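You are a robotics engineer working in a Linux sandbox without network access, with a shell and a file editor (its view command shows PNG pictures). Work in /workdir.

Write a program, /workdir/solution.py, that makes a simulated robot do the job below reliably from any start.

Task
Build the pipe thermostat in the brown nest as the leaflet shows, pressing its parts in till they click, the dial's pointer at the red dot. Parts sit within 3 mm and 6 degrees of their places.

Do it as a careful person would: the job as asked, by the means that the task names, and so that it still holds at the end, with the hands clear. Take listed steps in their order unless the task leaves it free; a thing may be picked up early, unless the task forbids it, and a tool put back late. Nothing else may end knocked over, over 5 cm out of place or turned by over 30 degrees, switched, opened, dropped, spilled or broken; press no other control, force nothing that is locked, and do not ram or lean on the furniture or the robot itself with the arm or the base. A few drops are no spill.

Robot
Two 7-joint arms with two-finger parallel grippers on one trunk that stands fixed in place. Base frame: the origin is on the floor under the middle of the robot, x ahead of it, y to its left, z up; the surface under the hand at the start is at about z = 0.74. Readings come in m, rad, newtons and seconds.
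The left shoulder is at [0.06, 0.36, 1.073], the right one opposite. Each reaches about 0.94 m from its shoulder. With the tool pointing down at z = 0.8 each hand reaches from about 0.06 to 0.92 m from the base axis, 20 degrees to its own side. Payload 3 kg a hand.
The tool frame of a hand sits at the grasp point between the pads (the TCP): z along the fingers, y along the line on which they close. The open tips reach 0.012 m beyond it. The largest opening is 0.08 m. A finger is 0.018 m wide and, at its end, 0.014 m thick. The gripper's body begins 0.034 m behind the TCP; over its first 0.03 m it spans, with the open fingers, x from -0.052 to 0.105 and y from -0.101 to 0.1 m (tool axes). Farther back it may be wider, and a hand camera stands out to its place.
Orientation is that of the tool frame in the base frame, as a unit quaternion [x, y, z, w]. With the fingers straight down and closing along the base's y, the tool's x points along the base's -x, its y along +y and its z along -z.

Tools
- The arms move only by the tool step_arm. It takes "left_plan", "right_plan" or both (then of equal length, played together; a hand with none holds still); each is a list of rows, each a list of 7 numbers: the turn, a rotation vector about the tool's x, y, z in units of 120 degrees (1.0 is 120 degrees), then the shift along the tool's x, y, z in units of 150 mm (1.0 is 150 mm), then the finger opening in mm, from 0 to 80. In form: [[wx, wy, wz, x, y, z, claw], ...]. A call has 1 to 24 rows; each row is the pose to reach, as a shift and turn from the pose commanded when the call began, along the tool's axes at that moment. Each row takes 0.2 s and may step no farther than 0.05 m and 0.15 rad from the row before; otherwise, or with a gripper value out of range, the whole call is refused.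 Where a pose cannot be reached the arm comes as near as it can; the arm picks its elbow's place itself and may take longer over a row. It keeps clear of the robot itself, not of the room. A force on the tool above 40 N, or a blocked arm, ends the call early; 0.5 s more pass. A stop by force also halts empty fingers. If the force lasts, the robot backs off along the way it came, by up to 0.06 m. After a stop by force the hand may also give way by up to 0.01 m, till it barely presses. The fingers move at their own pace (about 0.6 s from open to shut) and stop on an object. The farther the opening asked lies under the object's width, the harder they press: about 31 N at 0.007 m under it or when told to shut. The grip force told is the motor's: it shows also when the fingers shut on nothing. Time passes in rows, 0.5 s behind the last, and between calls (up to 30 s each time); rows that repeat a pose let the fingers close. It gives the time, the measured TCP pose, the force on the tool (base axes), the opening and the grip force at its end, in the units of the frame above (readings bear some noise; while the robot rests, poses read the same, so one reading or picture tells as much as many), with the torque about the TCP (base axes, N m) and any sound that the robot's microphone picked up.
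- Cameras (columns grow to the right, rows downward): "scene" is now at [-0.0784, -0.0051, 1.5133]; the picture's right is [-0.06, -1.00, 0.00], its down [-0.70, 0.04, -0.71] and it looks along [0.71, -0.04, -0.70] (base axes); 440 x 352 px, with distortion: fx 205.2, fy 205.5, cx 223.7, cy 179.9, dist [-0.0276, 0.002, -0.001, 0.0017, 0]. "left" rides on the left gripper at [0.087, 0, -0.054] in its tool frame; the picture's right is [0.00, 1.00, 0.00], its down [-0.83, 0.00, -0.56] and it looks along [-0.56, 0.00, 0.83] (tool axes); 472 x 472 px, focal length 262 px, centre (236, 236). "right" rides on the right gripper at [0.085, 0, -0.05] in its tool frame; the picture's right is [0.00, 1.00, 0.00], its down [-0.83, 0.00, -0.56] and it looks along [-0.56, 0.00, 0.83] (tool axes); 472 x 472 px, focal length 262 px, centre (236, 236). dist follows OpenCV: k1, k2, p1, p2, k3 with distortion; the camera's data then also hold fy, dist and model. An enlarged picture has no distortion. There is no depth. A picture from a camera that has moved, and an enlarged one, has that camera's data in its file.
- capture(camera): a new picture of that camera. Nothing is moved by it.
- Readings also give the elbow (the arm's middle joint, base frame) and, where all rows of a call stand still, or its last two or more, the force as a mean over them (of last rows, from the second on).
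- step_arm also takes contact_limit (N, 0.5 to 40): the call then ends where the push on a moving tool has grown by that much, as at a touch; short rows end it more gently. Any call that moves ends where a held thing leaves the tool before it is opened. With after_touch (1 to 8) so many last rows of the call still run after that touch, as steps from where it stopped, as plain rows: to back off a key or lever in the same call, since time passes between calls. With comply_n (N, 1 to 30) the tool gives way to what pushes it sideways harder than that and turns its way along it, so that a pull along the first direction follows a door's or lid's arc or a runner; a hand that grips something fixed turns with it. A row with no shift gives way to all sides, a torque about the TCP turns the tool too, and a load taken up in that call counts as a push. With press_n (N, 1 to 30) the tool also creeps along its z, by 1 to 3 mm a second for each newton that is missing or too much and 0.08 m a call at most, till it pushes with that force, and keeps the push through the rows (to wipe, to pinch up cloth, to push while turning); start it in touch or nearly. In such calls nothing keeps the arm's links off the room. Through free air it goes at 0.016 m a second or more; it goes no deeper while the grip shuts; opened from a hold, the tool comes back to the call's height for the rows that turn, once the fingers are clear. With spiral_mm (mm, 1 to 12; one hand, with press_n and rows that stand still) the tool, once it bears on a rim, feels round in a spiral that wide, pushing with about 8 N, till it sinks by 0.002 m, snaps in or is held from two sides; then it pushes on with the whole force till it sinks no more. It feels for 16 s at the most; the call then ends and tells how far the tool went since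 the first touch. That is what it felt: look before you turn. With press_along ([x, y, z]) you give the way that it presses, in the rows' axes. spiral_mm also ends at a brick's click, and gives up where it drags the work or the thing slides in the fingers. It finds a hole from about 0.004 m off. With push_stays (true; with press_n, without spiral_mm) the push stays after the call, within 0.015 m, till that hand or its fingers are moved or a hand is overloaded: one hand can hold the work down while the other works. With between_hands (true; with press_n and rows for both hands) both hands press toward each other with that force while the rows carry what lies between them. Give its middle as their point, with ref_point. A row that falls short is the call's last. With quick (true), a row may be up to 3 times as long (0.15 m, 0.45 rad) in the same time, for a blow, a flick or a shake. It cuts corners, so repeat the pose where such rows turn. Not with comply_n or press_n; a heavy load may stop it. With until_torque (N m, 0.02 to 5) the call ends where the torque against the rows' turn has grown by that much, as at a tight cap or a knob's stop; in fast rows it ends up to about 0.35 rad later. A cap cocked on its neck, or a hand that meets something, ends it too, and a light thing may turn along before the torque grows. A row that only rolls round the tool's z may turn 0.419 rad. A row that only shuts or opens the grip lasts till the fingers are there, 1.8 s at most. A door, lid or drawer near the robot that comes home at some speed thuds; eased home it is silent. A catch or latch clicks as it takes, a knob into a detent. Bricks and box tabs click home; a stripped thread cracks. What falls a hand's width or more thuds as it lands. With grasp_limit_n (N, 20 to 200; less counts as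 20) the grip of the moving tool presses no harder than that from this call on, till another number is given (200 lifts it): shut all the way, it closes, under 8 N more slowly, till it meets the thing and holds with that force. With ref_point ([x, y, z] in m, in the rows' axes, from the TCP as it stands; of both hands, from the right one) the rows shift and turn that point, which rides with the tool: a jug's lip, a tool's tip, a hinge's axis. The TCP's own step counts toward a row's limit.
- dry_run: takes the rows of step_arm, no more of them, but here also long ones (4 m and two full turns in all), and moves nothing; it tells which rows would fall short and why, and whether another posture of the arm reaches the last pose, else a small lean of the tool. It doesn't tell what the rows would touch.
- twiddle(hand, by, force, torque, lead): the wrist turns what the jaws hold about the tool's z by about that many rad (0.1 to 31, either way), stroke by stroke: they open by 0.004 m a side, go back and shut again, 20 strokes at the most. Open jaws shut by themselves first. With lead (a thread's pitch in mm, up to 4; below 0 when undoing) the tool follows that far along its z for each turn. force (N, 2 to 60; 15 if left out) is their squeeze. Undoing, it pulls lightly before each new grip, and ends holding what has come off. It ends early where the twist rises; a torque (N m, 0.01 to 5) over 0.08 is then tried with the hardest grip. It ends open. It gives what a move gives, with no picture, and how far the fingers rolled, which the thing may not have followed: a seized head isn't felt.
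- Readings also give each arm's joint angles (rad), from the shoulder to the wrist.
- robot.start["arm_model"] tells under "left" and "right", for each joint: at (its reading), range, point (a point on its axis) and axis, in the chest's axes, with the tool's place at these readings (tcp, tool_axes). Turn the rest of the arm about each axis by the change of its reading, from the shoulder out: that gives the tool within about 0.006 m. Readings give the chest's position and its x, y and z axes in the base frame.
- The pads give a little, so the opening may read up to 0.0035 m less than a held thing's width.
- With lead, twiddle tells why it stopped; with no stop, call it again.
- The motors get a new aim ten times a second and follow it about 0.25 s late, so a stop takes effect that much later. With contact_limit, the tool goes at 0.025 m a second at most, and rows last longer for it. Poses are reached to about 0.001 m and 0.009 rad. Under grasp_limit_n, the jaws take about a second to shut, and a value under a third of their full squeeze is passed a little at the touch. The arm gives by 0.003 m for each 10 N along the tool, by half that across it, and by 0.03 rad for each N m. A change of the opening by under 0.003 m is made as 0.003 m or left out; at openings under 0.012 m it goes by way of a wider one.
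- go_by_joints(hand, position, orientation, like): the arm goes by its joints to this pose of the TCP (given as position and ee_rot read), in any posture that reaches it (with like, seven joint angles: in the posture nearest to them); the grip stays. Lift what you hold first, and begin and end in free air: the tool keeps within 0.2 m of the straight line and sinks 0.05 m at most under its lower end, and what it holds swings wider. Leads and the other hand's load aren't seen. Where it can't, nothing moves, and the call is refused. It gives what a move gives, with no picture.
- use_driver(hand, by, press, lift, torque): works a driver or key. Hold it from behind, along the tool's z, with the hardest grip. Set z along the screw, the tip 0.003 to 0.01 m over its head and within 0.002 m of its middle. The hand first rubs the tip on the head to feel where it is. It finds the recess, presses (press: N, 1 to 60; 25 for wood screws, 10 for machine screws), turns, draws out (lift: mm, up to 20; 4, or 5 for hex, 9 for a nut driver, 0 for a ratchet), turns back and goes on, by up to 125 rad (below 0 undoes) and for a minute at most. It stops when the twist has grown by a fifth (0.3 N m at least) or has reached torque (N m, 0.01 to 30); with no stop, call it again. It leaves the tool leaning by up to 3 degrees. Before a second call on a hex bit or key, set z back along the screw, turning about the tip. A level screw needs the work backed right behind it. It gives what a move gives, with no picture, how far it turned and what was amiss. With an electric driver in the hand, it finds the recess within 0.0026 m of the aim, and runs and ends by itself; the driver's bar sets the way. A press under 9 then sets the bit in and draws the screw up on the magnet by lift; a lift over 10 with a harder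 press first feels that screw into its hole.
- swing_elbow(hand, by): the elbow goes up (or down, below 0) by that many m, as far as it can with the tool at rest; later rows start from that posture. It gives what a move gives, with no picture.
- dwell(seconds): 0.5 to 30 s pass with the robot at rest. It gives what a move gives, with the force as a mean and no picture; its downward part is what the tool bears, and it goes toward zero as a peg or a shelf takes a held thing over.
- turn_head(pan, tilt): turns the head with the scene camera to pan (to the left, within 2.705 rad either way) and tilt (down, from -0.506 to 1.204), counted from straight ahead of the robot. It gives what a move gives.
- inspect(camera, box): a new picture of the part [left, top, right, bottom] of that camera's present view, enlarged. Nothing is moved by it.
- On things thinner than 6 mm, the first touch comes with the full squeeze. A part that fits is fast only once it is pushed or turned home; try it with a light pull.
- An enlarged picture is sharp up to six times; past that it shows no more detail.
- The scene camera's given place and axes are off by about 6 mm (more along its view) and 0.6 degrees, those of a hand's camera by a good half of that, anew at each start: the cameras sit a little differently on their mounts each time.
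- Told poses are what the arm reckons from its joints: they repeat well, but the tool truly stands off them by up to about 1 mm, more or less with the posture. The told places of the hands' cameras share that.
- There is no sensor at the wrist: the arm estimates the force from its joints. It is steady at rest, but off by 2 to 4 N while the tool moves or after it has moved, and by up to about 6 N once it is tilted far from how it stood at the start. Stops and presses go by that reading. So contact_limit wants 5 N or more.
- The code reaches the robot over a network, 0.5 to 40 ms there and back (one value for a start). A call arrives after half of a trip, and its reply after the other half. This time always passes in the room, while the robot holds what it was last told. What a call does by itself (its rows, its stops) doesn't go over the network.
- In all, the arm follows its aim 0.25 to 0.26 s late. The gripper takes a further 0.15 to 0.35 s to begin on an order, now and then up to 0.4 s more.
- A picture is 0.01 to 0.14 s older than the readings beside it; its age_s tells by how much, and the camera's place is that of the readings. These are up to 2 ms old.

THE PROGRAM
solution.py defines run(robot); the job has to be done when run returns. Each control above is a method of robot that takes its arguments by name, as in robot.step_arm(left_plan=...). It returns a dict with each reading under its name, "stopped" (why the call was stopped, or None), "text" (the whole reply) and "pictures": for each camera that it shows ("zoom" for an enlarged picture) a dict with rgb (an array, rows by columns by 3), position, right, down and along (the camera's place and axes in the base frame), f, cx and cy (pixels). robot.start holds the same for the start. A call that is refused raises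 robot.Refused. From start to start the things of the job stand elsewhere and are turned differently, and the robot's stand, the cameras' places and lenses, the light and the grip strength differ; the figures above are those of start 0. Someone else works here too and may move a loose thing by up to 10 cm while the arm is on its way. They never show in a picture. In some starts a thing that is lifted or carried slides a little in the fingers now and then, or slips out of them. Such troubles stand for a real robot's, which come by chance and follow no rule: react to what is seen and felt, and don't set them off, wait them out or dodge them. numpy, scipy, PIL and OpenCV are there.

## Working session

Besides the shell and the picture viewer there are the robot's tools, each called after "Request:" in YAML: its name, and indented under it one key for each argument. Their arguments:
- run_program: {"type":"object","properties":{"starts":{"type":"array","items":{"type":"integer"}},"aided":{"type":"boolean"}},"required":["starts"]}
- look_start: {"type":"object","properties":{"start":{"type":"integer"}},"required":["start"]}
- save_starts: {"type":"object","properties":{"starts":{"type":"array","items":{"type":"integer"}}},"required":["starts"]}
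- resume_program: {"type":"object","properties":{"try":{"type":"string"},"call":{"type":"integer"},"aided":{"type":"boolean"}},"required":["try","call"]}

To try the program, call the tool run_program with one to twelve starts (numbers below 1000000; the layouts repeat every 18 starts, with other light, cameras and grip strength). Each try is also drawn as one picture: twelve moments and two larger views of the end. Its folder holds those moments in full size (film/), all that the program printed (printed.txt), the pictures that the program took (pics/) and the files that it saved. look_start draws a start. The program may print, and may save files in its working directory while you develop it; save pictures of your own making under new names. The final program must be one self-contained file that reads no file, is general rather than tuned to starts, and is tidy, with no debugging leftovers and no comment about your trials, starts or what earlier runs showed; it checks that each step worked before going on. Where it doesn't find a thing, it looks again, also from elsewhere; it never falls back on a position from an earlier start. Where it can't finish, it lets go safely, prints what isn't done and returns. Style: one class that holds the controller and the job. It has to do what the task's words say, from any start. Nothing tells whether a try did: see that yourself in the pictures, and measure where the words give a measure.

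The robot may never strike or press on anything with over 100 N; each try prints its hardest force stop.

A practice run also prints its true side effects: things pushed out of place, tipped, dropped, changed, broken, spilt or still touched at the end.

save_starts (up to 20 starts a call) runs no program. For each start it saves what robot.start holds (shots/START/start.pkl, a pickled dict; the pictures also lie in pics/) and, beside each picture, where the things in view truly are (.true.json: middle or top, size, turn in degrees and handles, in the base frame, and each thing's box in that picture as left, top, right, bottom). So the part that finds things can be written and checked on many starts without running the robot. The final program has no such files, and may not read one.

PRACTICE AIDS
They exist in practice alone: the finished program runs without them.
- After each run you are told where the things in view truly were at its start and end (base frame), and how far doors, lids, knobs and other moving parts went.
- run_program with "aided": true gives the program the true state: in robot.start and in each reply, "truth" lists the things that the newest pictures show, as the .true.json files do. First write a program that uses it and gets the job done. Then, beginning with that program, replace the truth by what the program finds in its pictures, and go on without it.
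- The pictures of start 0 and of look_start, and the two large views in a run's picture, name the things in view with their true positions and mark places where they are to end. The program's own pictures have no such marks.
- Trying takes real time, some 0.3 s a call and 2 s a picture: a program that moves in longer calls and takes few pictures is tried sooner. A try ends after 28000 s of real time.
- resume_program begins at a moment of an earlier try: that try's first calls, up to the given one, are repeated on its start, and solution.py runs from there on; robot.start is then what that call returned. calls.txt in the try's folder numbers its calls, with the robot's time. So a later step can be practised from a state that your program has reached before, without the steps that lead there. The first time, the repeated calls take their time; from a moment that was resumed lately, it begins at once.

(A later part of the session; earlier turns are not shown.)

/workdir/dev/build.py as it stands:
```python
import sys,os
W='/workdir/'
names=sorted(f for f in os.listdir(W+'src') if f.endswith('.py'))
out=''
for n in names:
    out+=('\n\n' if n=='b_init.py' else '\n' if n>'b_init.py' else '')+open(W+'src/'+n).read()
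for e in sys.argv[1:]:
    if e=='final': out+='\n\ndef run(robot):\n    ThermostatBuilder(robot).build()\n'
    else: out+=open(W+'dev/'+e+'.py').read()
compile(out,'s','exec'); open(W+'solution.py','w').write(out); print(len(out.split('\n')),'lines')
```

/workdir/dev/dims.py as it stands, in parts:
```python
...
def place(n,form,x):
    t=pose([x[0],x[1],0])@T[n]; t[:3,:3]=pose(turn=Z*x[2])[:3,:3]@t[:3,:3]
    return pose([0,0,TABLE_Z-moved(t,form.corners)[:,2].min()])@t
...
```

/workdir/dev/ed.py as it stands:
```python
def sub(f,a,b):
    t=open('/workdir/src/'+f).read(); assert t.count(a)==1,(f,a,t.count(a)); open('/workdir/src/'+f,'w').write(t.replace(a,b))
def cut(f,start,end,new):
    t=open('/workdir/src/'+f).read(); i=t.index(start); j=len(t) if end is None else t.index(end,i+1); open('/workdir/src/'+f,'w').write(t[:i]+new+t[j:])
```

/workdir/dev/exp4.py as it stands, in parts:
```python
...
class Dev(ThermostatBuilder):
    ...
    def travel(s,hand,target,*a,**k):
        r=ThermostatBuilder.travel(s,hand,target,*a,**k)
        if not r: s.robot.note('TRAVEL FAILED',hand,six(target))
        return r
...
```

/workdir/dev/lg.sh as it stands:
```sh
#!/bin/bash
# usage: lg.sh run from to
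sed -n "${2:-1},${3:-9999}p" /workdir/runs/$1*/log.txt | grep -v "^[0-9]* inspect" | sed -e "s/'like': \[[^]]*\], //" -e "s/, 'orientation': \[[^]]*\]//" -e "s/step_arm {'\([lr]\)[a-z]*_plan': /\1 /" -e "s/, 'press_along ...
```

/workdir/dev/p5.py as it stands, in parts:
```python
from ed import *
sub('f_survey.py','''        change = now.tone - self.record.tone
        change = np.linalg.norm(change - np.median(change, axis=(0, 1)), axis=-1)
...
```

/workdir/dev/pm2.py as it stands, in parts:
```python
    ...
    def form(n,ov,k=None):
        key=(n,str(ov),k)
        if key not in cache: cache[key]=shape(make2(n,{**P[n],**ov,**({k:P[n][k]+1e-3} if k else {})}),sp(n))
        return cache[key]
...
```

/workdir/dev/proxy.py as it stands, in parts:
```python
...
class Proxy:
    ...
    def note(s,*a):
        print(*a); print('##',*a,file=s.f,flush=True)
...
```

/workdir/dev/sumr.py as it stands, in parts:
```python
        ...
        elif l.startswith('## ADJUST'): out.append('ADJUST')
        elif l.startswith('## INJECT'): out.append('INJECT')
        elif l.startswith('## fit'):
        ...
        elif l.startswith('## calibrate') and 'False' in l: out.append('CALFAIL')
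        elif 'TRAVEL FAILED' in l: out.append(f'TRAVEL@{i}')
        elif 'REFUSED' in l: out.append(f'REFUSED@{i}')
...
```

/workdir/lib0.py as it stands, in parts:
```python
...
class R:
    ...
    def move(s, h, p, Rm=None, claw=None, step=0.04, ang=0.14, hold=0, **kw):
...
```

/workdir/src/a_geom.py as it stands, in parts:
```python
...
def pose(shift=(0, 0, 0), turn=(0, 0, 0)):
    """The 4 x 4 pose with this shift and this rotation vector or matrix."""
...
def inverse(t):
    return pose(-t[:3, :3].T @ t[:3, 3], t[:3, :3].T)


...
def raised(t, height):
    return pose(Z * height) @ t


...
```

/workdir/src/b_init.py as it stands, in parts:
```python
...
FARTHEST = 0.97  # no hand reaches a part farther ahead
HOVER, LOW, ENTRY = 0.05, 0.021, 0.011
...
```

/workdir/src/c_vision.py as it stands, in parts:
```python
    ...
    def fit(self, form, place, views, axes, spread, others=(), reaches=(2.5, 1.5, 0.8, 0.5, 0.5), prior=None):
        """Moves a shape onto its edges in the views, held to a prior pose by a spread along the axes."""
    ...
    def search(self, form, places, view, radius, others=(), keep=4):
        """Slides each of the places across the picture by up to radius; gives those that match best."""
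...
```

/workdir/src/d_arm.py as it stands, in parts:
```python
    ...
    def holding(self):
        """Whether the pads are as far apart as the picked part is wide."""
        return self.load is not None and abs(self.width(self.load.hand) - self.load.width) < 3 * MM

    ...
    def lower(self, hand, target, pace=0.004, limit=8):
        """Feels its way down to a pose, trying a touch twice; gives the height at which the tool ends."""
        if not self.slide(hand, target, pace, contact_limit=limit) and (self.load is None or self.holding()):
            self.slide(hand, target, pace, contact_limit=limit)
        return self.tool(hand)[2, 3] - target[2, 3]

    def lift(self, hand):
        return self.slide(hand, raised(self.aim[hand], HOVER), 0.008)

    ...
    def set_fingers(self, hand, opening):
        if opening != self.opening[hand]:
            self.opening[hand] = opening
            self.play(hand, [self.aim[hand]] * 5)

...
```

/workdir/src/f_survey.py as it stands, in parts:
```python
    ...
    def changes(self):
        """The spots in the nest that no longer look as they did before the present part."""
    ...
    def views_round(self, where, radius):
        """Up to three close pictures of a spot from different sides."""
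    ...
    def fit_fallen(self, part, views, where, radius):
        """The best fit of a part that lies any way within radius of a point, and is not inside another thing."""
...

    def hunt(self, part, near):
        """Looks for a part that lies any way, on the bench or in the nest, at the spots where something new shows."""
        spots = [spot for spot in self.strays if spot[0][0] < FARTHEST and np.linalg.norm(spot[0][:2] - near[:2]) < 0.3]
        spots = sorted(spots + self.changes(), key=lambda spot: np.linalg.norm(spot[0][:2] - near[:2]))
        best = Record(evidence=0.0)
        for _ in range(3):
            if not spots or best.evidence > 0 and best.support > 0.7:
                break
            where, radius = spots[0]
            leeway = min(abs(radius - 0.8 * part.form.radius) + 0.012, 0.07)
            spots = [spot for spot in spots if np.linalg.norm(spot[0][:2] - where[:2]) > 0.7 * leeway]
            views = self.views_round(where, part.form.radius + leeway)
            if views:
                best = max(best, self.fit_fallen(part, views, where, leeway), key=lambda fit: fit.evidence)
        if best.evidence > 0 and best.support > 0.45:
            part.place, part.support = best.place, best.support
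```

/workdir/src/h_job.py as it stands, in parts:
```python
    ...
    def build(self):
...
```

```bash
cd /workdir; W=200 dev/lg.sh 026_start44
```

```text
1 r 7 [0, 0, 0, -9.0, 0.5, -49.2, 0.0]} -> t470.3 [769.3, 10.7, 903.2] F[0.1, 0.2, -0.9] w30.0 g45 
2 r go [0.69, 0, 1.03]} -> t472.6 [689.6, -0.3, 1030.4] F[-0.9, 2.1, -2.3] w30.0 g45 
3 r 5 [0, 0, 0, 0, 0, 0, 14.0]} -> t474.1 [689.9, -0.3, 1030.1] F[-0.9, 2.0, -2.5] w30.0 g45 
4 capture {camera: right}  taken
## rec dial [ 0.934 -0.016  0.75 ] 0.043 0.11
6 r go [0.4, -0.36, 1.0]} -> t478.2 [399.4, -359.9, 1000.3] F[-1.0, 1.3, 0.2] w29.6 g45 
7 l go [0.69, 0.3, 1.03]} -> t480.8 [690.3, 299.5, 1029.2] F[0.1, -1.7, -1.3] w17.6 g0 
8 l 5 [0, 0, 0, 0, 0, 0, 14.0]} -> t482.3 [690, 299.7, 1030.4] F[-0.2, -1.5, -1.0] w13.6 g0 
9 capture {camera: left}  taken
## rec dial [0.935 0.202 0.75 ] 0.022 0.24
## changes [] strays [([0.934, -0.016], np.float64(0.051)), ([0.935, 0.202], np.float64(0.03))]
11 l go [0.4, 0.36, 1.0]} -> t485.6 [399.3, 360, 1000.2] F[-1.6, -1.6, -1.0] w13.6 g0 
## TRAVEL FAILED right [914.31, -15.72, 888.64, 0, 172.01, 0.0]
## TRAVEL FAILED right [928.75, -34.54, 888.64, -105.63, 137.66, 7.39]
## TRAVEL FAILED right [928.75, 3.1, 888.64, 105.63, 137.66, -7.39]
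## TRAVEL FAILED right [918.86, -28.24, 888.64, -58.98, 162.05, 4.12]
## TRAVEL FAILED right [918.86, -3.19, 888.64, 58.98, 162.05, -4.12]
## TRAVEL FAILED right [943.53, -32.59, 888.64, -152.16, 87.85, 10.64]
## TRAVEL FAILED right [943.53, 1.16, 888.64, 152.16, 87.85, -10.64]
## TRAVEL FAILED left [915.98, 202.19, 888.64, 0, 172.01, 0.0]
## TRAVEL FAILED left [930.42, 183.37, 888.64, -105.63, 137.66, 7.39]
## TRAVEL FAILED left [930.42, 221.01, 888.64, 105.63, 137.66, -7.39]
## TRAVEL FAILED left [920.54, 189.66, 888.64, -58.98, 162.05, 4.12]
## TRAVEL FAILED left [920.54, 214.71, 888.64, 58.98, 162.05, -4.12]
## TRAVEL FAILED left [945.21, 185.31, 888.64, -152.16, 87.85, 10.64]
## TRAVEL FAILED left [945.21, 219.06, 888.64, 152.16, 87.85, -10.64]
12 r go [0.69, -0.3, 1.03]} -> t489.2 [690.1, -299.3, 1029.8] F[-1.7, -0.3, 0.7] w29.6 g46 
13 capture {camera: right}  taken
## rec dial [ 0.726 -0.589  0.75 ] 0.055 0.33
## rec dial [ 0.784 -0.631  0.75 ] 0.013 0.18
16 r go [0.4, -0.36, 1.0]} -> t492.7 [399.9, -359.9, 999.7] F[-1.5, 2.6, 1.0] w29.6 g45 
17 l go [0.62, 0, 0.94]} -> t495.4 [619.9, -0.3, 939.6] F[-0.2, -1.5, 0.1] w13.6 g0 
18 capture {camera: left}  taken
19 l go [0.74, 0.14, 1.04]} -> t497.2 [740.2, 140.4, 1039.7] F[-1.2, -0.7, 0.0] w13.6 g0 
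20 capture {camera: left}  taken
21 l go [0.4, 0.36, 1.0]} -> t500.9 [399.6, 360.6, 999.9] F[-1.2, -1.6, 0.6] w13.6 g0 
22 r go [0.74, -0.16, 1.04]} -> t504.1 [740.2, -160, 1040.2] F[-1.1, 1.2, 1.0] w29.6 g45 
23 capture {camera: right}  taken
24 r go [0.4, -0.36, 1.0]} -> t507.7 [399.9, -360.5, 999.6] F[-1.2, 2.7, 0.2] w29.6 g45 
25 l go [0.66, 0.34, 0.98]} -> t510.1 [659.8, 340, 979.9] F[-1.9, -1.6, -2.0] w13.6 g0 
26 capture {camera: left}  taken
## rec dial [0.967 0.207 0.75 ] 0.064 0.00
28 l go [0.4, 0.36, 1.0]} -> t512.9 [400, 360.1, 1000.0] F[-1.6, -0.7, 0.3] w13.6 g0 
29 r go [0.66, -0.42, 1.0]} -> t515.1 [659.9, -420.2, 999.6] F[-1.2, -0.9, -0.1] w29.6 g45 
30 capture {camera: right}  taken
## changes [] strays [([0.934, -0.016], np.float64(0.051)), ([0.935, 0.202], np.float64(0.03)), ([0.973, -0.306], np.float64(0.085)), ([0.691, -0.546], np.float64(0.104)), ([0.726, -0.589], np.float64
## TRAVEL FAILED right [914.31, -15.72, 888.64, 0, 172.01, 0.0]
## TRAVEL FAILED right [928.75, -34.54, 888.64, -105.63, 137.66, 7.39]
## TRAVEL FAILED right [928.75, 3.1, 888.64, 105.63, 137.66, -7.39]
## TRAVEL FAILED right [918.86, -28.24, 888.64, -58.98, 162.05, 4.12]
## TRAVEL FAILED right [918.86, -3.19, 888.64, 58.98, 162.05, -4.12]
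## TRAVEL FAILED right [943.53, -32.59, 888.64, -152.16, 87.85, 10.64]
## TRAVEL FAILED right [943.53, 1.16, 888.64, 152.16, 87.85, -10.64]
31 r go [0.4, -0.36, 1.0]} -> t518.3 [399.4, -359.7, 999.9] F[-0.7, 1.4, 1.4] w29.6 g44 
## TRAVEL FAILED left [915.98, 202.19, 888.64, 0, 172.01, 0.0]
## TRAVEL FAILED left [930.42, 183.37, 888.64, -105.63, 137.66, 7.39]
## TRAVEL FAILED left [930.42, 221.01, 888.64, 105.63, 137.66, -7.39]
## TRAVEL FAILED left [920.54, 189.66, 888.64, -58.98, 162.05, 4.12]
## TRAVEL FAILED left [920.54, 214.71, 888.64, 58.98, 162.05, -4.12]
## TRAVEL FAILED left [945.21, 185.31, 888.64, -152.16, 87.85, 10.64]
## TRAVEL FAILED left [945.21, 219.06, 888.64, 152.16, 87.85, -10.64]
## TRAVEL FAILED left [947.84, 206.77, 888.64, 0, 172.01, 0.0]
## TRAVEL FAILED left [962.28, 187.95, 888.64, -105.63, 137.66, 7.39]
## TRAVEL FAILED left [962.28, 225.59, 888.64, 105.63, 137.66, -7.39]
## TRAVEL FAILED left [952.4, 194.24, 888.64, -58.98, 162.05, 4.12]
## TRAVEL FAILED left [952.4, 219.29, 888.64, 58.98, 162.05, -4.12]
## TRAVEL FAILED left [977.07, 189.89, 888.64, -152.16, 87.85, 10.64]
## TRAVEL FAILED left [977.07, 223.64, 888.64, 152.16, 87.85, -10.64]
## survey False [dial]
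32 r go [0.76, -0.015, 0.95]} -> t523.6 [759.7, -14.7, 950.2] F[-0.5, 2.0, -1.1] w29.6 g45 
34 r go [0.69, 0, 1.03]} -> t525.1 [689.5, 0.2, 1029.8] F[-1.4, 1.0, 0.4] w29.6 g45 
35 capture {camera: right}  taken
## rec dial [ 0.931 -0.017  0.75 ] 0.044 0.10
37 r go [0.4, -0.36, 1.0]} -> t529.3 [399.2, -360.5, 999.9] F[0.1, 2.4, 0.3] w29.6 g45 
38 l go [0.69, 0.3, 1.03]} -> t531.8 [690, 299.5, 1030.2] F[-0.3, -1.1, 0.1] w13.6 g0 
39 capture {camera: left}  taken
## rec dial [0.936 0.202 0.75 ] 0.021 0.25
41 l go [0.4, 0.36, 1.0]} -> t535.1 [399.7, 360.1, 999.7] F[-0.7, -1.5, -0.7] w13.6 g0 
42 r go [0.76, -0.015, 0.95]} -> t539.2 [759.9, -14.6, 949.6] F[-0.8, 0, -0.2] w29.6 g45 
## changes [] strays [([0.931, -0.017], np.float64(0.052)), ([0.936, 0.202], np.float64(0.03))]
## TRAVEL FAILED right [911.35, -16.79, 888.64, 0, 172.01, 0.0]
## TRAVEL FAILED right [925.79, -35.61, 888.64, -105.63, 137.66, 7.39]
## TRAVEL FAILED right [925.79, 2.03, 888.64, 105.63, 137.66, -7.39]
## TRAVEL FAILED right [915.91, -29.32, 888.64, -58.98, 162.05, 4.12]
## TRAVEL FAILED right [915.91, -4.27, 888.64, 58.98, 162.05, -4.12]
## TRAVEL FAILED right [940.58, -33.67, 888.64, -152.16, 87.85, 10.64]
## TRAVEL FAILED right [940.58, 0.08, 888.64, 152.16, 87.85, -10.64]
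44 r go [0.4, -0.36, 1.0]} -> t544.0 [399.9, -359.6, 999.5] F[0.5, 3.5, 0.0] w29.6 g45 
## TRAVEL FAILED left [916.69, 202.16, 888.64, 0, 172.01, 0.0]
## TRAVEL FAILED left [931.14, 183.34, 888.64, -105.63, 137.66, 7.39]
## TRAVEL FAILED left [931.14, 220.98, 888.64, 105.63, 137.66, -7.39]
## TRAVEL FAILED left [921.25, 189.64, 888.64, -58.98, 162.05, 4.12]
## TRAVEL FAILED left [921.25, 214.69, 888.64, 58.98, 162.05, -4.12]
## TRAVEL FAILED left [945.92, 185.29, 888.64, -152.16, 87.85, 10.64]
## TRAVEL FAILED left [945.92, 219.04, 888.64, 152.16, 87.85, -10.64]
45 r go [0.69, -0.3, 1.03]} -> t547.0 [689.9, -299.2, 1030.1] F[-1.8, 1.3, 0.1] w29.6 g45 
46 capture {camera: right}  taken
## rec dial [ 0.725 -0.59   0.75 ] 0.055 0.32
## rec dial [ 0.783 -0.632  0.75 ] 0.013 0.21
49 r go [0.4, -0.36, 1.0]} -> t550.6 [399.5, -360.2, 999.8] F[-1.6, 2.0, 1.2] w29.6 g45 
50 l go [0.62, 0, 0.94]} -> t553.3 [620.2, -0.1, 939.9] F[-0.8, -0.5, -0.8] w13.6 g0 
51 capture {camera: left}  taken
52 l go [0.74, 0.14, 1.04]} -> t555.1 [739.5, 139.7, 1040.1] F[-0.8, -2.3, -0.3] w13.6 g0 
53 capture {camera: left}  taken
54 l go [0.4, 0.36, 1.0]} -> t558.7 [400.1, 360.1, 1000.3] F[0.1, -1.1, -1.4] w13.6 g0 
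55 r go [0.74, -0.16, 1.04]} -> t562.0 [739.8, -159.5, 1040.0] F[-1.3, 1.8, 0.0] w29.6 g45 
56 capture {camera: right}  taken
57 r go [0.4, -0.36, 1.0]} -> t565.6 [399.6, -360.7, 999.8] F[0.2, 0.8, -0.8] w29.6 g45 
58 l go [0.66, 0.34, 0.98]} -> t567.9 [660.5, 340, 980.2] F[-1.0, -1.1, -0.4] w13.6 g0 
59 capture {camera: left}  taken
## rec dial [0.968 0.207 0.75 ] 0.064 0.00
61 l go [0.4, 0.36, 1.0]} -> t570.8 [399.7, 360.1, 1000.1] F[0.2, -1.6, -0.6] w13.6 g0 
62 r go [0.66, -0.42, 1.0]} -> t573.0 [660.2, -419.8, 999.8] F[-1.4, 1.6, 0.3] w29.6 g45 
63 capture {camera: right}  taken
64 r go [0.76, -0.015, 0.95]} -> t576.0 [759.7, -14.8, 949.3] F[-1.5, 2.5, -1.7] w29.6 g45 
## changes [] strays [([0.931, -0.017], np.float64(0.052)), ([0.936, 0.202], np.float64(0.03)), ([0.974, -0.307], np.float64(0.086)), ([0.691, -0.546], np.float64(0.104)), ([0.725, -0.59], np.float64(
## TRAVEL FAILED right [911.35, -16.79, 888.64, 0, 172.01, 0.0]
## TRAVEL FAILED right [925.79, -35.61, 888.64, -105.63, 137.66, 7.39]
## TRAVEL FAILED right [925.79, 2.03, 888.64, 105.63, 137.66, -7.39]
## TRAVEL FAILED right [915.91, -29.32, 888.64, -58.98, 162.05, 4.12]
## TRAVEL FAILED right [915.91, -4.27, 888.64, 58.98, 162.05, -4.12]
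## TRAVEL FAILED right [940.58, -33.67, 888.64, -152.16, 87.85, 10.64]
## TRAVEL FAILED right [940.58, 0.08, 888.64, 152.16, 87.85, -10.64]
66 r go [0.4, -0.36, 1.0]} -> t580.7 [399.7, -359.7, 999.8] F[-1.7, 1.7, 0.2] w29.6 g45 
## TRAVEL FAILED left [916.69, 202.16, 888.64, 0, 172.01, 0.0]
## TRAVEL FAILED left [931.14, 183.34, 888.64, -105.63, 137.66, 7.39]
## TRAVEL FAILED left [931.14, 220.98, 888.64, 105.63, 137.66, -7.39]
## TRAVEL FAILED left [921.25, 189.64, 888.64, -58.98, 162.05, 4.12]
## TRAVEL FAILED left [921.25, 214.69, 888.64, 58.98, 162.05, -4.12]
## TRAVEL FAILED left [945.92, 185.29, 888.64, -152.16, 87.85, 10.64]
## TRAVEL FAILED left [945.92, 219.04, 888.64, 152.16, 87.85, -10.64]
## TRAVEL FAILED left [948.8, 206.87, 888.64, 0, 172.01, 0.0]
## TRAVEL FAILED left [963.24, 188.05, 888.64, -105.63, 137.66, 7.39]
## TRAVEL FAILED left [963.24, 225.69, 888.64, 105.63, 137.66, -7.39]
## TRAVEL FAILED left [953.36, 194.34, 888.64, -58.98, 162.05, 4.12]
## TRAVEL FAILED left [953.36, 219.39, 888.64, 58.98, 162.05, -4.12]
## TRAVEL FAILED left [978.03, 189.99, 888.64, -152.16, 87.85, 10.64]
## TRAVEL FAILED left [978.03, 223.74, 888.64, 152.16, 87.85, -10.64]
## survey False [dial]
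```

```bash
cd /workdir/dev; cat > p6.py <<'E'
from ed import *
cut('f_survey.py','    def hunt(',None,'''    def hunt(self, part, near):
        """Looks for a part that lies any way, on the bench or in the nest, at the spots where something new shows."""
        spots = [spot for spot in self.strays if spot[0][0] < FARTHEST and np.linalg.norm(spot[0][:2] - near[:2]) < 0.3]
        spots = sorted(spots + self.changes(), key=lambda spot: np.linalg.norm(spot[0][:2] - near[:2]))
        fits = []
        while spots and len(fits) < 3 and not any(fit.evidence and fit.support > 0.6 for fit in fits):
            where, radius = spots[0]
            leeway = min(abs(radius - 0.8 * part.form.radius) + 0.012, 0.07)
            spots = [spot for spot in spots if np.linalg.norm(spot[0][:2] - where[:2]) > 0.7 * leeway]
            views = self.views_round(where, part.form.radius + leeway)
            if views:
                fits.append(self.fit_fallen(part, views, where, leeway))
        best = max(fits, key=lambda fit: fit.evidence, default=None)
        if best and best.evidence and best.support > 0.4:
            part.place, part.support = best.place, best.support
''')
E
python p6.py
cat > inject.py <<'E'
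class Inject(Dev):
    CHANCE=dict(base=.45,swit=.45,term=.45,pilo=.45,grom=.5,cove=.5,dial=.9)
    def __init__(s,robot):
        Dev.__init__(s,robot); s.rng=np.random.default_rng(int(abs(np.sum(robot.start['pictures']['left']['rgb'].astype(int)))))
        s.todo={p.name for p in s.parts if s.rng.random()<s.CHANCE[p.name[:4]]}
    def insert(s,place):
        load=s.load; hand=load.hand
        if load.part.name not in s.todo: return Dev.insert(s,place)
        s.todo.discard(load.part.name); mode=s.rng.choice(['hover','low','near','near'])
        t=raised(place@inverse(load.pose),HOVER)
        if mode=='near':
            t2=pose([*s.rng.uniform(-.035,.035,2),s.rng.uniform(0.01,.04)])@t@pose(turn=Z*s.rng.uniform(-.5,.5))
            if not s.travel(hand,t2): s.travel(hand,t)
        else: s.travel(hand,t)
        if mode=='low' and s.holding(): s.lower(hand,raised(t,LOW-HOVER+0.006))
        s.robot.note('INJECT',load.part.name,mode)
        s.set_fingers(hand,load.move.opening); s.lift(hand); s.set_fingers(hand,0)
Dev0=Dev
def run(robot):
    robot=Proxy(robot); robot.note=lambda *a: print('##',*a,file=robot.f,flush=True); s=Inject(robot); t=time.time()
    try: s.build()
    except Exception: print(traceback.format_exc()[-900:])
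    print('home',''.join(str(int(p.home)) for p in s.parts),'%.0fs'%(time.time()-t))
E
cd ..; sed -i "s/out.append('INJECT')/out.append('INJECT:'+l.split()[-1]+f'@{i}')/; s/elif 'TRAVEL FAILED' in l: out.append(f'TRAVEL@{i}')/elif 'TRAVEL FAILED' in l:\n            if not out[-1].startswith('TRAVEL'): out.append(f'TRAVEL@{i}')/" dev/sumr.py; python dev/build.py proxy exp4 inject
```

```text
1674 lines
```

Request:
run_program:
  starts: [48,49,50,51,52,53,54,55]

```text
start 48: the program ran to its end; ended at 607 s after 356 calls; force stops 0; side effects: none; picture: runs/027_start48/film.png
truly, at the start (base frame, m): black base shell middle [0.703, 0.175, 0.748], turned 85.0 degrees; brown bimetal switch middle [0.819, 0.123, 0.754], turned 150.0 degrees; white terminal block middle [0.823, 0.204, 0.749], turned 9.0 degrees; orange pilot light middle [0.859, -0.213, 0.746], turned 157.0 degrees; black cable grommet middle [0.785, -0.282, 0.749], turned 122.0 degrees; cream cover middle [0.673, -0.338, 0.754], turned 169.0 degrees; black dial middle [0.841, -0.344, 0.747], turned 125.0 degrees
truly, at the end (base frame, m): black base shell middle [0.77, -0.021, 0.758], turned -90.0 degrees; orange pilot light middle [0.77, -0.026, 0.773], turned 73.0 degrees; black cable grommet middle [0.77, -0.071, 0.769], turned -90.0 degrees; cream cover middle [0.77, -0.016, 0.773], turned -90.0 degrees; black dial middle [0.77, 0.01, 0.795], turned -90.0 degrees; yellow test lead middle [0.669, -0.57, 0.742]
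The thermostat is built.
home 1111111 677s

start 49: the program ran to its end; ended at 891 s after 394 calls; force stops 0; side effects: none; picture: runs/027_start49/film.png
truly, at the start (base frame, m): black base shell middle [0.76, 0.213, 0.748], turned 139.0 degrees; brown bimetal switch middle [0.83, -0.148, 0.754], turned 172.0 degrees; white terminal block middle [0.786, 0.356, 0.749], turned 157.0 degrees; orange pilot light middle [0.889, -0.265, 0.746], turned 15.0 degrees; black cable grommet middle [0.668, -0.013, 0.749], turned -85.0 degrees; cream cover middle [0.753, -0.256, 0.754], turned 76.0 degrees; black dial middle [0.604, -0.234, 0.747], turned 95.0 degrees
truly, at the end (base frame, m): black base shell middle [0.637, 0.162, 0.748], turned 75.0 degrees; brown bimetal switch middle [0.83, -0.148, 0.754], turned 172.0 degrees; white terminal block middle [0.786, 0.356, 0.749], turned 157.0 degrees; black cable grommet middle [0.6, 0.0, 0.749], turned 60.0 degrees; cream cover middle [0.753, -0.256, 0.754], turned 76.0 degrees; black dial middle [0.604, -0.234, 0.747], turned 95.0 degrees; yellow test lead middle [0.669, -0.57, 0.742]
Not done; not in place: base shell, switch, terminal block, pilot light, grommet, cover, dial
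home 0000000 983s

start 50: the program ran to its end; ended at 485 s after 235 calls; force stops 0; side effects: none; picture: runs/027_start50/film.png
truly, at the start (base frame, m): black base shell middle [0.615, 0.048, 0.748], turned 84.0 degrees; brown bimetal switch middle [0.748, 0.368, 0.754], turned -90.0 degrees; white terminal block middle [0.625, 0.162, 0.749], turned -12.0 degrees; orange pilot light middle [0.729, 0.182, 0.746], turned 112.0 degrees; black cable grommet middle [0.769, -0.128, 0.749], turned 5.0 degrees; cream cover middle [0.681, -0.146, 0.754], turned 24.0 degrees; black dial middle [0.711, -0.307, 0.747], turned -112.0 degrees
truly, at the end (base frame, m): black base shell middle [0.77, 0.03, 0.758], turned -90.0 degrees; brown bimetal switch middle [0.77, 0.058, 0.776], turned -90.0 degrees; white terminal block middle [0.589, -0.287, 0.751], turned -90.0 degrees; orange pilot light middle [0.729, 0.182, 0.746], turned 112.0 degrees; black cable grommet middle [0.769, -0.128, 0.749], turned 5.0 degrees; cream cover middle [0.681, -0.146, 0.754], turned 24.0 degrees; black dial middle [0.711, -0.307, 0.747], turned -112.0 degrees; yellow test lead middle [0.669, -0.52, 0.742]
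Not done; not in place: switch, terminal block, pilot light, grommet, cover, dial
home 1000000 527s

start 51: the program ran to its end; ended at 1188 s after 573 calls; force stops 0; side effects: none; picture: runs/027_start51/film.png
truly, at the start (base frame, m): black base shell middle [0.793, 0.368, 0.748], turned -164.0 degrees; brown bimetal switch middle [0.799, 0.239, 0.754], turned 83.0 degrees; white terminal block middle [0.709, 0.26, 0.749], turned 33.0 degrees; orange pilot light middle [0.864, -0.18, 0.746], turned -84.0 degrees; black cable grommet middle [0.761, -0.21, 0.749], turned -37.0 degrees; cream cover middle [0.663, -0.103, 0.754], turned 125.0 degrees; black dial middle [0.822, -0.122, 0.747], turned 45.0 degrees; yellow sample thermostat middle [0.782, -0.448, 0.745], turned -90.0 degrees; yellow test lead middle [0.669, -0.47, 0.742]; yellow test plug middle [0.78, -0.492, 0.745], turned -90.0 degrees
truly, at the end (base frame, m): black base shell middle [0.77, 0.08, 0.758], turned -90.0 degrees; brown bimetal switch middle [0.77, 0.109, 0.775], turned -90.0 degrees; white terminal block middle [0.77, 0.053, 0.765], turned -90.0 degrees; orange pilot light middle [0.77, 0.075, 0.773], turned -79.0 degrees; black cable grommet middle [0.77, 0.029, 0.769], turned -90.0 degrees; cream cover middle [0.883, 0.128, 0.754], turned -96.0 degrees; black dial middle [0.822, -0.122, 0.747], turned 45.0 degrees; yellow test lead middle [0.669, -0.47, 0.742]; red test lead middle [0.673, -0.56, 0.742]
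Not done; not in place: cover, dial
home 1111100 1253s

start 52: the program ran to its end; ended at 369 s after 225 calls; force stops 0; side effects: none; picture: runs/027_start52/film.png
truly, at the start (base frame, m): black base shell middle [0.848, 0.357, 0.748], turned -113.0 degrees; brown bimetal switch middle [0.67, 0.159, 0.754], turned 52.0 degrees; white terminal block middle [0.722, 0.34, 0.749], turned -99.0 degrees; orange pilot light middle [0.842, 0.241, 0.746], turned 58.0 degrees; black cable grommet middle [0.71, -0.02, 0.749], turned 40.0 degrees; cream cover middle [0.795, -0.177, 0.754], turned 7.0 degrees; black dial middle [0.838, -0.314, 0.747], turned -106.0 degrees
truly, at the end (base frame, m): black base shell middle [0.855, 0.38, 0.748], turned 60.0 degrees; brown bimetal switch middle [0.67, 0.159, 0.754], turned 52.0 degrees; white terminal block middle [0.722, 0.34, 0.749], turned -99.0 degrees; orange pilot light middle [0.842, 0.241, 0.746], turned 58.0 degrees; black cable grommet middle [0.71, -0.02, 0.749], turned 40.0 degrees; cream cover middle [0.795, -0.177, 0.754], turned 7.0 degrees; black dial middle [0.838, -0.314, 0.747], turned -106.0 degrees; yellow test lead middle [0.719, -0.52, 0.742]
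Not done; not in place: base shell, switch, terminal block, pilot light, grommet, cover, dial
home 0000000 335s

start 53: the program ran to its end; ended at 156 s after 96 calls; force stops 0; side effects: none; picture: runs/027_start53/film.png
truly, at the start (base frame, m): black base shell middle [0.805, 0.206, 0.748], turned -163.0 degrees; brown bimetal switch middle [0.616, 0.162, 0.754], turned -98.0 degrees; white terminal block middle [0.77, 0.339, 0.749], turned -35.0 degrees; orange pilot light middle [0.845, -0.095, 0.746], turned 11.0 degrees; black cable grommet middle [0.835, -0.14, 0.749], turned 175.0 degrees; cream cover middle [0.654, -0.212, 0.754], turned 163.0 degrees; black dial middle [0.82, -0.391, 0.747], turned -117.0 degrees; yellow test lead middle [0.669, -0.57, 0.742]
truly, at the end (base frame, m): black base shell middle [0.77, -0.02, 0.758], turned -90.0 degrees; brown bimetal switch middle [0.616, 0.162, 0.754], turned -98.0 degrees; white terminal block middle [0.77, 0.339, 0.749], turned -35.0 degrees; orange pilot light middle [0.845, -0.095, 0.746], turned 11.0 degrees; black cable grommet middle [0.835, -0.14, 0.749], turned 175.0 degrees; cream cover middle [0.654, -0.212, 0.754], turned 163.0 degrees; black dial middle [0.82, -0.391, 0.747], turned -117.0 degrees; yellow test lead middle [0.669, -0.57, 0.742]
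Not done; not in place: base shell, switch, terminal block, pilot light, grommet, cover, dial
home 0000000 178s

start 54: the program ran to its end; ended at 103 s after 64 calls; force stops 0; side effects: none; picture: runs/027_start54/film.png
truly, at the start (base frame, m): black base shell middle [0.733, 0.208, 0.748], turned -167.0 degrees; brown bimetal switch middle [0.844, 0.358, 0.754], turned -146.0 degrees; white terminal block middle [0.64, -0.034, 0.749], turned -127.0 degrees; orange pilot light middle [0.58, -0.018, 0.746], turned -158.0 degrees; black cable grommet middle [0.663, -0.148, 0.749], turned 65.0 degrees; cream cover middle [0.8, -0.394, 0.754], turned -23.0 degrees; black dial middle [0.737, -0.225, 0.747], turned 12.0 degrees; yellow test lead middle [0.669, -0.57, 0.742]; yellow sample thermostat middle [0.782, -0.548, 0.745], turned -90.0 degrees
truly, at the end (base frame, m): black base shell middle [0.77, -0.011, 0.761], turned -90.0 degrees; brown bimetal switch middle [0.844, 0.358, 0.754], turned -146.0 degrees; white terminal block middle [0.64, -0.034, 0.749], turned -127.0 degrees; orange pilot light middle [0.58, -0.018, 0.746], turned -158.0 degrees; black cable grommet middle [0.663, -0.148, 0.749], turned 65.0 degrees; cream cover middle [0.8, -0.394, 0.754], turned -23.0 degrees; black dial middle [0.737, -0.225, 0.747], turned 12.0 degrees; yellow test lead middle [0.669, -0.57, 0.742]
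Not done; not in place: base shell, switch, terminal block, pilot light, grommet, cover, dial
home 0000000 124s

start 55: the program ran to its end; ended at 836 s after 456 calls; force stops 0; side effects: none; picture: runs/027_start55/film.png
truly, at the start (base frame, m): black base shell middle [0.667, 0.37, 0.748], turned 100.0 degrees; brown bimetal switch middle [0.81, 0.266, 0.754], turned -72.0 degrees; white terminal block middle [0.787, 0.338, 0.749], turned 10.0 degrees; orange pilot light middle [0.867, 0.047, 0.746], turned -70.0 degrees; black cable grommet middle [0.677, -0.321, 0.749], turned -80.0 degrees; cream cover middle [0.674, -0.07, 0.754], turned -179.0 degrees; black dial middle [0.76, -0.174, 0.747], turned 57.0 degrees; yellow test lead middle [0.669, -0.47, 0.742]; yellow sample thermostat middle [0.782, -0.448, 0.745], turned -90.0 degrees
truly, at the end (base frame, m): black base shell middle [0.77, 0.079, 0.758], turned -90.0 degrees; white terminal block middle [0.77, 0.052, 0.765], turned -90.0 degrees; orange pilot light middle [0.77, 0.074, 0.773], turned 180.0 degrees; black cable grommet middle [0.77, 0.029, 0.769], turned -90.0 degrees; cream cover middle [0.77, 0.084, 0.773], turned -90.0 degrees; black dial middle [0.77, 0.11, 0.795], turned -90.0 degrees; yellow test lead middle [0.669, -0.47, 0.742]; red test lead middle [0.673, -0.56, 0.742]
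The thermostat is built.
home 1111111 916s
```

```bash
cd /workdir; python dev/sumr.py 027
```

```text
7_start48 survey TRAVEL@65 |bas l45/10S LOAD0.99[0, 0, 2, 0, 0, 1]@81 p7 ok(0.1 -0.2 -0.7 -0.0°) s0.93 TRAVEL@101 |swi l44/-10 |swi r40/-35 |swi l40/0S DROP@154 survey |swi l40/0S p7 spiral@194 STOP:in row 4 (left hand): it sank and bears again, or is held from@194 ok(-0.0 0.6 -0.6 -0.2°) s0.86 TRAVEL@205 |ter l30/-35 |ter r18/0S ok(-0.2 0.4 -0.0 0.1°) s0.98 |pil r12/-20 LOAD0.21[0, 0, -1, 0, -2, 0]@279 SLID[3, 0, -3, 0, 1, -1]@280 heard: thud | stopped (right h@283 DROP@283 TRAVEL@284 survey |pil l12/-30 |pil r12/-0S ok(-0.4 0.2 0.7 179.8°) s0.99 |gro r20/0S p7 ok(0.0 0.5 0.2 -0.1°) s0.54 |cov r52/0S DROP@407 survey |cov r52/0S ok(0.1 0.5 0.1 0.1°) s0.97 |dia r31/-10S INJECT:hover@476 TRAVEL@496 HUNT<340 dial [0.784 0.018 0.76 ] 0.02 3 e307 s0.81 n579 [0.769 0.011 0.796] up [ 0. -0.  1.] 71s> survey |dia l31/0S ADJUST ok(0.8 0.9 0.1 0.1°) s0.89/-0.1° s0.89/-0.1° 

7_start49 survey TRAVEL@49 |bas l45/10S survey |bas l45/10S LOOK0.55@70 |bas l45/10S LOOK0.05@75 survey |bas l45/-10 |bas r45/0S INJECT:near@121 TRAVEL@142 HUNT<117 base shell [0.81  0.026 0.75 ] 0.022 2 e171 s0.75 n524 [0.803 0.012 0.762] up [-0.    0.17 -0.99] 17s> survey |bas NONE |gro l19/0 |bas NONE TRAVEL@236 HUNT<172 base shell [0.81  0.028 0.75 ] 0.023 2 e80 s0.61 n522 [0.802 0.013 0.761] up [ 0.02  0.15 -0.99] 23s> survey |bas l54/-36R LOOK0.55@297 HUNT<204 base shell [0.625 0.23  0.75 ] 0.014 3 e120 s0.63 n559 [0.621 0.243 0.748] up [ 0. -0. -1.] 20s> survey |bas NONE HUNT<219 base shell [0.62  0.243 0.75 ] 0.023 3 e124 s0.60 n635 [0.621 0.243 0.748] up [-0.  0. -1.] 20s> survey |bas NONE HUNT<234 base shell [0.619 0.243 0.75 ] 0.023 3 e89 s0.54 n625 [0.621 0.243 0.747] up [ 0.   -0.01 -1.  ] 15s>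 survey |bas l60/-30R HUNT<264 base shell [0.772 0.187 0.75 ] 0.024 3 e79 s0.53 n694 [0.773 0.186 0.748] up [ 0.01 -0.   -1.  ] 26s> survey |bas l53/-29R LOOK0.61@418 HUNT<293 base shell [0.636 0.135 0.75 ] 0.023 3 e119 s0.57 n699 [0.638 0.139 0.747] up [ 0.01 -0.   -1.  ] 20s> survey |bas l53/-30R HUNT<322 base shell [0.795 0.191 0.75 ] 0.022 3 e78 s0.54 n702 [0.795 0.195 0.748] up [-0.   -0.01 -1.  ] 21s> survey |bas l53/-35R LOOK0.56@494 HUNT<351 base shell [0.635 0.199 0.75 ] 0.023 3 e72 s0.55 n694 [0.635 0.203 0.748] up [-0.01 -0.02 -1.  ] 23s> survey |bas l54/-35R HUNT<380 base shell [0.787 0.193 0.75 ] 0.023 3 e118 s0.58 n698 [0.788 0.197 0.747] up [ 0.   -0.01 -1.  ] 19s> survey |bas l52/-30R LOOK0.65@570 

7_start50 survey |bas l45/10S DROP@63 TRAVEL@64 INJECT:hover@65 TRAVEL@89 HUNT<062 base shell [0.668 0.029 0.75 ] 0.015 3 e1606 s0.83 n813 [0.684 0.033 0.756] up [-0.13 -0.02  0.99] 39s> survey |bas NONE |ter r30/-35 |bas NONE TRAVEL@139 HUNT<098 base shell [0.667 0.03  0.75 ] 0.016 3 e1494 s0.81 n807 [0.684 0.033 0.757] up [-0.13 -0.02  0.99] 30s> survey |bas l45/8S ok(0.2 0.5 -0.2 -0.1°) s0.80 |swi l44/-0 LOOK0.01@187 survey |swi l44/0 |swi r40/55 |swi l40/0S INJECT:low@260 HUNT<201 switch [0.772 0.06  0.759] 0.016 3 e0 18s> TRAVEL@286 HUNT<234 switch [0.773 0.061 0.759] 0.015 3 e24 s0.23 n699 [0.776 0.059 0.764] up [ 0.   -1.    0.01] 13s> TRAVEL@335 SURVEY ['switch'] 

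7_start51 survey |bas l45/-0S INJECT:hover@67 HUNT<062 base shell [0.77  0.081 0.761] 0.025 3 e1539 s0.93 n619 [0.77  0.08  0.758] up [ 0.   -0.01  1.  ] 41s> survey |bas l45/-0S ok(0.2 0.6 -0.4 -0.1°) s0.78 |swi l44/0 |swi l40/-35 |swi l40/-0S ok(0.3 0.2 -0.5 0.1°) s0.84 |ter l30/-35 |ter l18/-0S p7 ok(0.1 -0.1 -0.5 -0.0°) s0.98 |pil r37/15 SLID[-3, 0, 1, 0, 14, 0]@290 |pil l12/-30 |pil l12/0S INJECT:low@344 HUNT<262 pilot light [0.779 0.075 0.76 ] 0.012 3 e128 s0.86 n199 [0.77  0.075 0.774] up [-0.01 -0.03  1.  ] 9s> survey |pil l12/1S ADJUST |pil l12/1S ADJUST ok(0.7 0.4 -1.1 0.2°) s0.93 |gro r20/10S ok(-0.2 0.3 -0.4 0.2°) s0.95 TRAVEL@436 |cov l52/0S INJECT:near@451 TRAVEL@473 HUNT<330 cover [0.877 0.124 0.75 ] 0.028 1 e147 s0.73 n143 [0.883 0.128 0.756] up [-0.01 -0.09 -1.  ] 6s> survey |cov NONE TRAVEL@497 HUNT<342 cover [0.877 0.133 0.75 ] 0.033 2 e311 s0.79 n282 [0.883 0.128 0.755] up [-0.   -0.08 -1.  ] 10s> survey |cov NONE TRAVEL@522 HUNT<354 cover [0.878 0.133 0.75 ] 0.033 2 e313 s0.79 n281 [0.884 0.128 0.755] up [ 0.    0.08 -1.  ] 8s> survey |cov NONE TRAVEL@547 HUNT<364 cover [0.877 0.124 0.75 ] 0.029 1 e116 s0.41 n204 [0.883 0.128 0.754] up [ 0. -0.  1.] 5s> survey |cov NONE TRAVEL@571 HUNT<374 cover [0.878 0.133 0.75 ] 0.034 1 e160 s0.83 n161 [0.883 0.128 0.755] up [ 0.02  0.09 -1.  ] 6s> survey |cov NONE TRAVEL@595 HUNT<384 cover [0.877 0.125 0.75 ] 0.029 1 e162 s0.80 n153 [0.883 0.128 0.755] up [ 0.    0.09 -1.  ] 5s> survey |cov NONE TRAVEL@619 HUNT<394 cover [0.877 0.124 0.75 ] 0.028 1 e115 s0.39 n204 [0.883 0.128 0.754] up [0. 0. 1.] 5s> TRAVEL@677 HUNT<426 cover [0.875 0.151 0.75 ] 0.022 2 e345 s0.82 n294 [0.883 0.128 0.755] up [-0.   -0.08 -1.  ] 9s> survey |cov NONE TRAVEL@711 HUNT<438 cover [0.878 0.133 0.75 ] 0.033 2 e265 s0.67 n281 [0.884 0.128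 0.755] up [ 0.   -0.07 -1.  ] 9s> survey |cov NONE TRAVEL@736 HUNT<448 cover [0.877 0.124 0.75 ] 0.029 1 e115 s0.41 n204 [0.883 0.128 0.754] up [ 0. -0.  1.] 4s> survey |cov NONE TRAVEL@760 HUNT<458 cover [0.877 0.125 0.75 ] 0.029 1 e115 s0.40 n204 [0.883 0.128 0.754] up [-0.  0.  1.] 4s> survey |cov NONE TRAVEL@784 HUNT<468 cover [0.877 0.123 0.75 ] 0.03 1 e156 s0.81 n144 [0.883 0.128 0.755] up [-0.    0.09 -1.  ] 4s> survey |cov NONE TRAVEL@808 HUNT<478 cover [0.876 0.125 0.75 ] 0.028 1 e138 s0.38 n216 [0.883 0.128 0.755] up [-0.    0.09  1.  ] 4s> TRAVEL@868 HUNT<508 cover [0.879 0.129 0.75 ] 0.028 1 e0 4s> TRAVEL@877 HUNT<512 cover [0.875 0.152 0.75 ] 0.021 2 e306 s0.79 n290 [0.884 0.128 0.755] up [ 0.    0.08 -1.  ] 8s> survey |cov NONE TRAVEL@902 HUNT<522 cover [0.878 0.124 0.75 ] 0.028 1 e132 s0.80 n145 [0.883 0.128 0.755] up [ 0.01 -0.09 -1.  ] 4s> survey |cov NONE TRAVEL@926 HUNT<532 cover [0.878 0.124 0.75 ] 0.029 1 e154 s0.76 n148 [0.883 0.128 0.755] up [ 0.01  0.09 -1.  ] 4s> survey |cov NONE TRAVEL@950 HUNT<542 cover [0.877 0.124 0.75 ] 0.028 1 e0 4s> TRAVEL@1010 HUNT<572 cover [0.879 0.129 0.75 ] 0.029 1 e157 s0.76 n153 [0.883 0.128 0.756] up [ 0.01  0.09 -1.  ] 4s> survey |cov NONE 

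7_start52 survey TRAVEL@48 |bas l45/-10 heard: thud | stopped (left ha@63 DROP@63 TRAVEL@64 survey |bas l45/30S survey |bas l45/30S survey |bas l45/35S survey |bas l45/35S survey |bas l45/30S survey |bas l45/30S survey |bas l45/35S LOOK0.69@180 survey |bas l45/35S survey |bas l45/30S survey |bas l45/30S survey |bas l45/45S survey |bas l45/10 survey |bas l45/10 |bas l45/-30S survey |bas l45/-30S 

7_start53 survey TRAVEL@45 |bas l45/10S DROP@54 survey |bas l45/0 |bas l45/-10S TRAVEL@96 INJECT:near@98 TRAVEL@140 SURVEY ['base shell'] 

7_start54 survey TRAVEL@39 |bas l45/-10S DROP@55 TRAVEL@56 SURVEY ['base shell'] 

7_start55 survey |pil l12/25 REFUSED@62 |bas l45/-0S DROP@86 TRAVEL@87 HUNT<077 base shell [0.681 0.347 0.75 ] 0.022 3 e1310 s0.67 n886 [0.679 0.35  0.749] up [0.01 0.   1.  ] 38s> survey |bas l70/-0R survey |bas l45/-0S ok(0.5 0.3 -0.9 0.1°) s0.76 |swi l40/-35 |swi l40/-0S ok(0.1 0.7 -0.7 0.0°) s0.84 |ter l30/-0 LOAD0.92[0, 0, 2, 0, 2, 0]@251 |ter l30/-35 |ter l18/-0S ok(0.5 0.3 0.1 -0.1°) s0.97 |pil l12/-30 DROP@334 TRAVEL@335 survey |pil l37/-5 LOAD0.89[0, 0, 2, -1, -1, 1]@357 |pil l12/-30 |pil l12/0S INJECT:near@410 survey |pil r37/0 |pil l12/-30 |pil l12/-0S ok(-0.1 0.4 0.2 -0.1°) s0.94 |gro r20/-10S ok(-0.1 0.5 -0.0 -0.0°) s0.73 TRAVEL@544 |cov l52/0S ok(-0.5 -0.2 0.7 0.1°) s0.97 |dia r31/-20S INJECT:hover@607 HUNT<440 dial [0.785 0.117 0.76 ] 0.022 3 e413 s0.93 n555 [0.77  0.11  0.796] up [0. 0. 1.] 72s> survey |dia l31/-0S ADJUST ok(0.6 0.4 -0.1 -0.1°) s0.94/0.1° s0.94/0.1° 
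```

```bash
cd /workdir; python - <<'E'
import glob,re
for d in sorted(glob.glob('runs/01[349]_*')+glob.glob('runs/02[127]_*')):
    try: L=open(d+'/log.txt').read().split('\n')
    except: continue
    plan=''; n=0; out=[]
    for i,l in enumerate(L):
        if l.startswith('## plan'): plan=' '.join(l.split()[2:3]+[w for w in l.split() if re.match(r'w\d+',w)])
        if re.search(r"last \[0.0, 0.0, 0.0, -?0.0, -?0.0, -?0.0, 0.0\]'\} ->",l.replace('-0.0','0.0')) and float(re.search(r' w([\d.]+)',l)[1])>5: n+=1; g=re.search(r' g(\d+)',l)[1]; t0=float(re.search(r'-> t([\d.]+)',l)[1])
        if 'left the tool' in l: out.append(f"#{n} {plan} {l.split()[1][:4]} +{float(re.search(r'-> t([0-9.]+)',l)[1])-t0:.1f}s")
    print(d[5:],'grips',n,'g',g,out)
E
for s in 50:56:66 54:48:58; do IFS=: read a b c <<<$s; W=210 dev/lg.sh 027_start$a $b $c; echo; done
```

```text
## fit034_0 look_again base shell s0.81 n290 [0.57, -0.72, -0.84, -0.06, 0.03, 0.56]
35 l 4 [0.1, -0.1, -0.6, -3.4, 0.7, 15.5, 57.4]} -> t48.4 [613.0, 42.5, 796.6] F[0.3, -1.6, 1.7] w57.3 g0 
36 l 9 [0, 0, 0, -6.0, 0, 34.5, 57.4], contact_limit: 8} -> t50.7 [613.3, 42.0, 761.6] F[0.3, -1.8, 2.1] w57.3 g0 
37 l 5 [0, 0, 0, 0, 0, 0, 0.0]} -> t52.8 [613.1, 42.0, 762.2] F[0.3, -1.2, 1.2] w44.2 g30 
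38 l 7 [0, 0, 0, 8.6, 0, -49.2, 0.0]} -> t54.7 [613.0, 42.0, 812.1] F[0.7, -1.1, -0.6] w44.2 g30 
## fit039_1 refit_load base shell s0.89 n257 [-0.15, 0.07, 0.24, -0.06, -0.13, 0.2]
## dest seat
40 l go [0.697, 0.034, 0.816]} -> t57.6 [690.6, 35.0, 816.5] F[1.3, -0.2, 1.0] w11.5 g0 stopped (left hand): the held thing left the tool; the commanded pose is now the measured one
## TRAVEL FAILED left [768.64, 35.69, 823.12, 122.11, -121.69, 10.65]
## INJECT base shell hover

30 l 3 [0, -0.1, -0.3, 0.4, -0.5, 14.6, 57.4]} -> t40.6 [738.1, 209.5, 797.6] F[0.4, -0.2, 0.2] w57.8 g0 
31 l 9 [0, 0, 0, 6.1, -0.1, 34.5, 57.4], contact_limit: 8} -> t43.0 [738.1, 209.3, 762.5] F[-0.6, -0.7, -0.8] w57.8 g0 
32 l 5 [0, 0, 0, 0, 0, 0, 0.0]} -> t44.9 [738.6, 209.1, 763.1] F[-0.9, 1.3, 3.9] w44.1 g31 
33 l 7 [0, 0, 0, -8.7, 0.1, -49.2, 0.0]} -> t46.8 [738.3, 209.5, 811.9] F[0, 1.3, -2.0] w44.1 g31 
## fit034_1 refit_load base shell s0.82 n259 [0.15, -0.02, 0.4, 0.17, 0.21, 0.01]
## slid? True best 0.83 [0.09, 0.03, 0.39, 0.17, 0.21, 0.01]
## dest seat
35 l go [0.771, -0.015, 0.824]} -> t52.8 [771.1, -10.1, 822.9] F[-0.1, 1.3, 0.0] w13.7 g0 stopped (left hand): the held thing left the tool; the commanded pose is now the measured one
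## TRAVEL FAILED left [770.87, -15.44, 823.5, 121.99, 121.77, -10.88]
36 l 7 [0, 0, 0, -8.9, 0, -49.2, 0.0]} -> t54.7 [771.6, -9.7, 873.1] F[-1.5, 1.3, -2.0] w0.0 g22 
Traceback (most recent call last):
  File "<stdin>", line 10, in <module>
NameError: name 'g' is not defined
```

```bash
cd /workdir; cat > dev/drops.py <<'E'
import glob,re,sys
for d in sorted(sum([glob.glob('/workdir/runs/'+a+'_*') for a in sys.argv[1:]],[])):
    try: L=open(d+'/log.txt').read().split('\n')
    except: continue
    plan=''; n=0; out=[]; g='';t0=0; prev=0; fresh=False
    for i,l in enumerate(L):
        if l.startswith('## plan'): plan=' '.join(l.split()[2:3]+[w for w in l.split() if re.match(r'w\d+',w)]); fresh=True
        m=re.search(r'-> t([\d.]+).* w([\d.]+) g(\d+)',l)
        if m and fresh and int(m[3])>15 and float(m[2])>5: n+=1; g=m[3]; t0=float(m[1]); fresh=False
        if 'left the tool' in l: out.append(f"#{n} {plan} {l.split()[1][:4]} +{float(m[1])-t0:.1f}s")
    print(d[14:],'grips',n,'g',g,out)
E
python dev/drops.py 021 022 027
```

```text
021_start36 grips 21 g 34 []
021_start37 grips 12 g 37 []
021_start38 grips 11 g 30 []
021_start39 grips 13 g 32 []
022_start40 grips 14 g 43 ['#6 terminal w18 go_b +4.2s', '#8 pilot w12 go_b +4.8s']
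022_start41 grips 2 g 40 ['#2 base w45 go_b +8.1s']
022_start42 grips 13 g 28 []
022_start43 grips 18 g 38 []
022_start44 grips 13 g 45 ['#13 dial w31 go_b +4.9s']
022_start45 grips 17 g 28 ['#5 switch w40 step +1.5s', '#10 pilot w12 go_b +5.0s', '#12 pilot w12 go_b +4.9s']
022_start46 grips 13 g 33 []
022_start47 grips 18 g 32 ['#5 terminal w30 step +9.5s', '#8 terminal w18 go_b +7.8s', '#17 dial w31 go_b +4.4s']
027_start48 grips 15 g 40 ['#4 switch w40 step +1.6s', '#8 pilot w12 go_b +9.4s', '#12 cover w52 step +1.8s']
027_start49 grips 11 g 39 []
027_start50 grips 6 g 30 ['#1 base w45 go_b +4.8s']
027_start51 grips 13 g 34 []
027_start52 grips 16 g 40 ['#1 base w45 go_b +8.8s']
027_start53 grips 3 g 43 ['#1 base w45 step +1.4s']
027_start54 grips 1 g 31 ['#1 base w45 go_b +7.9s']
027_start55 grips 20 g 39 ['#2 base w45 go_b +3.8s', '#10 pilot w12 go_b +5.0s']
```

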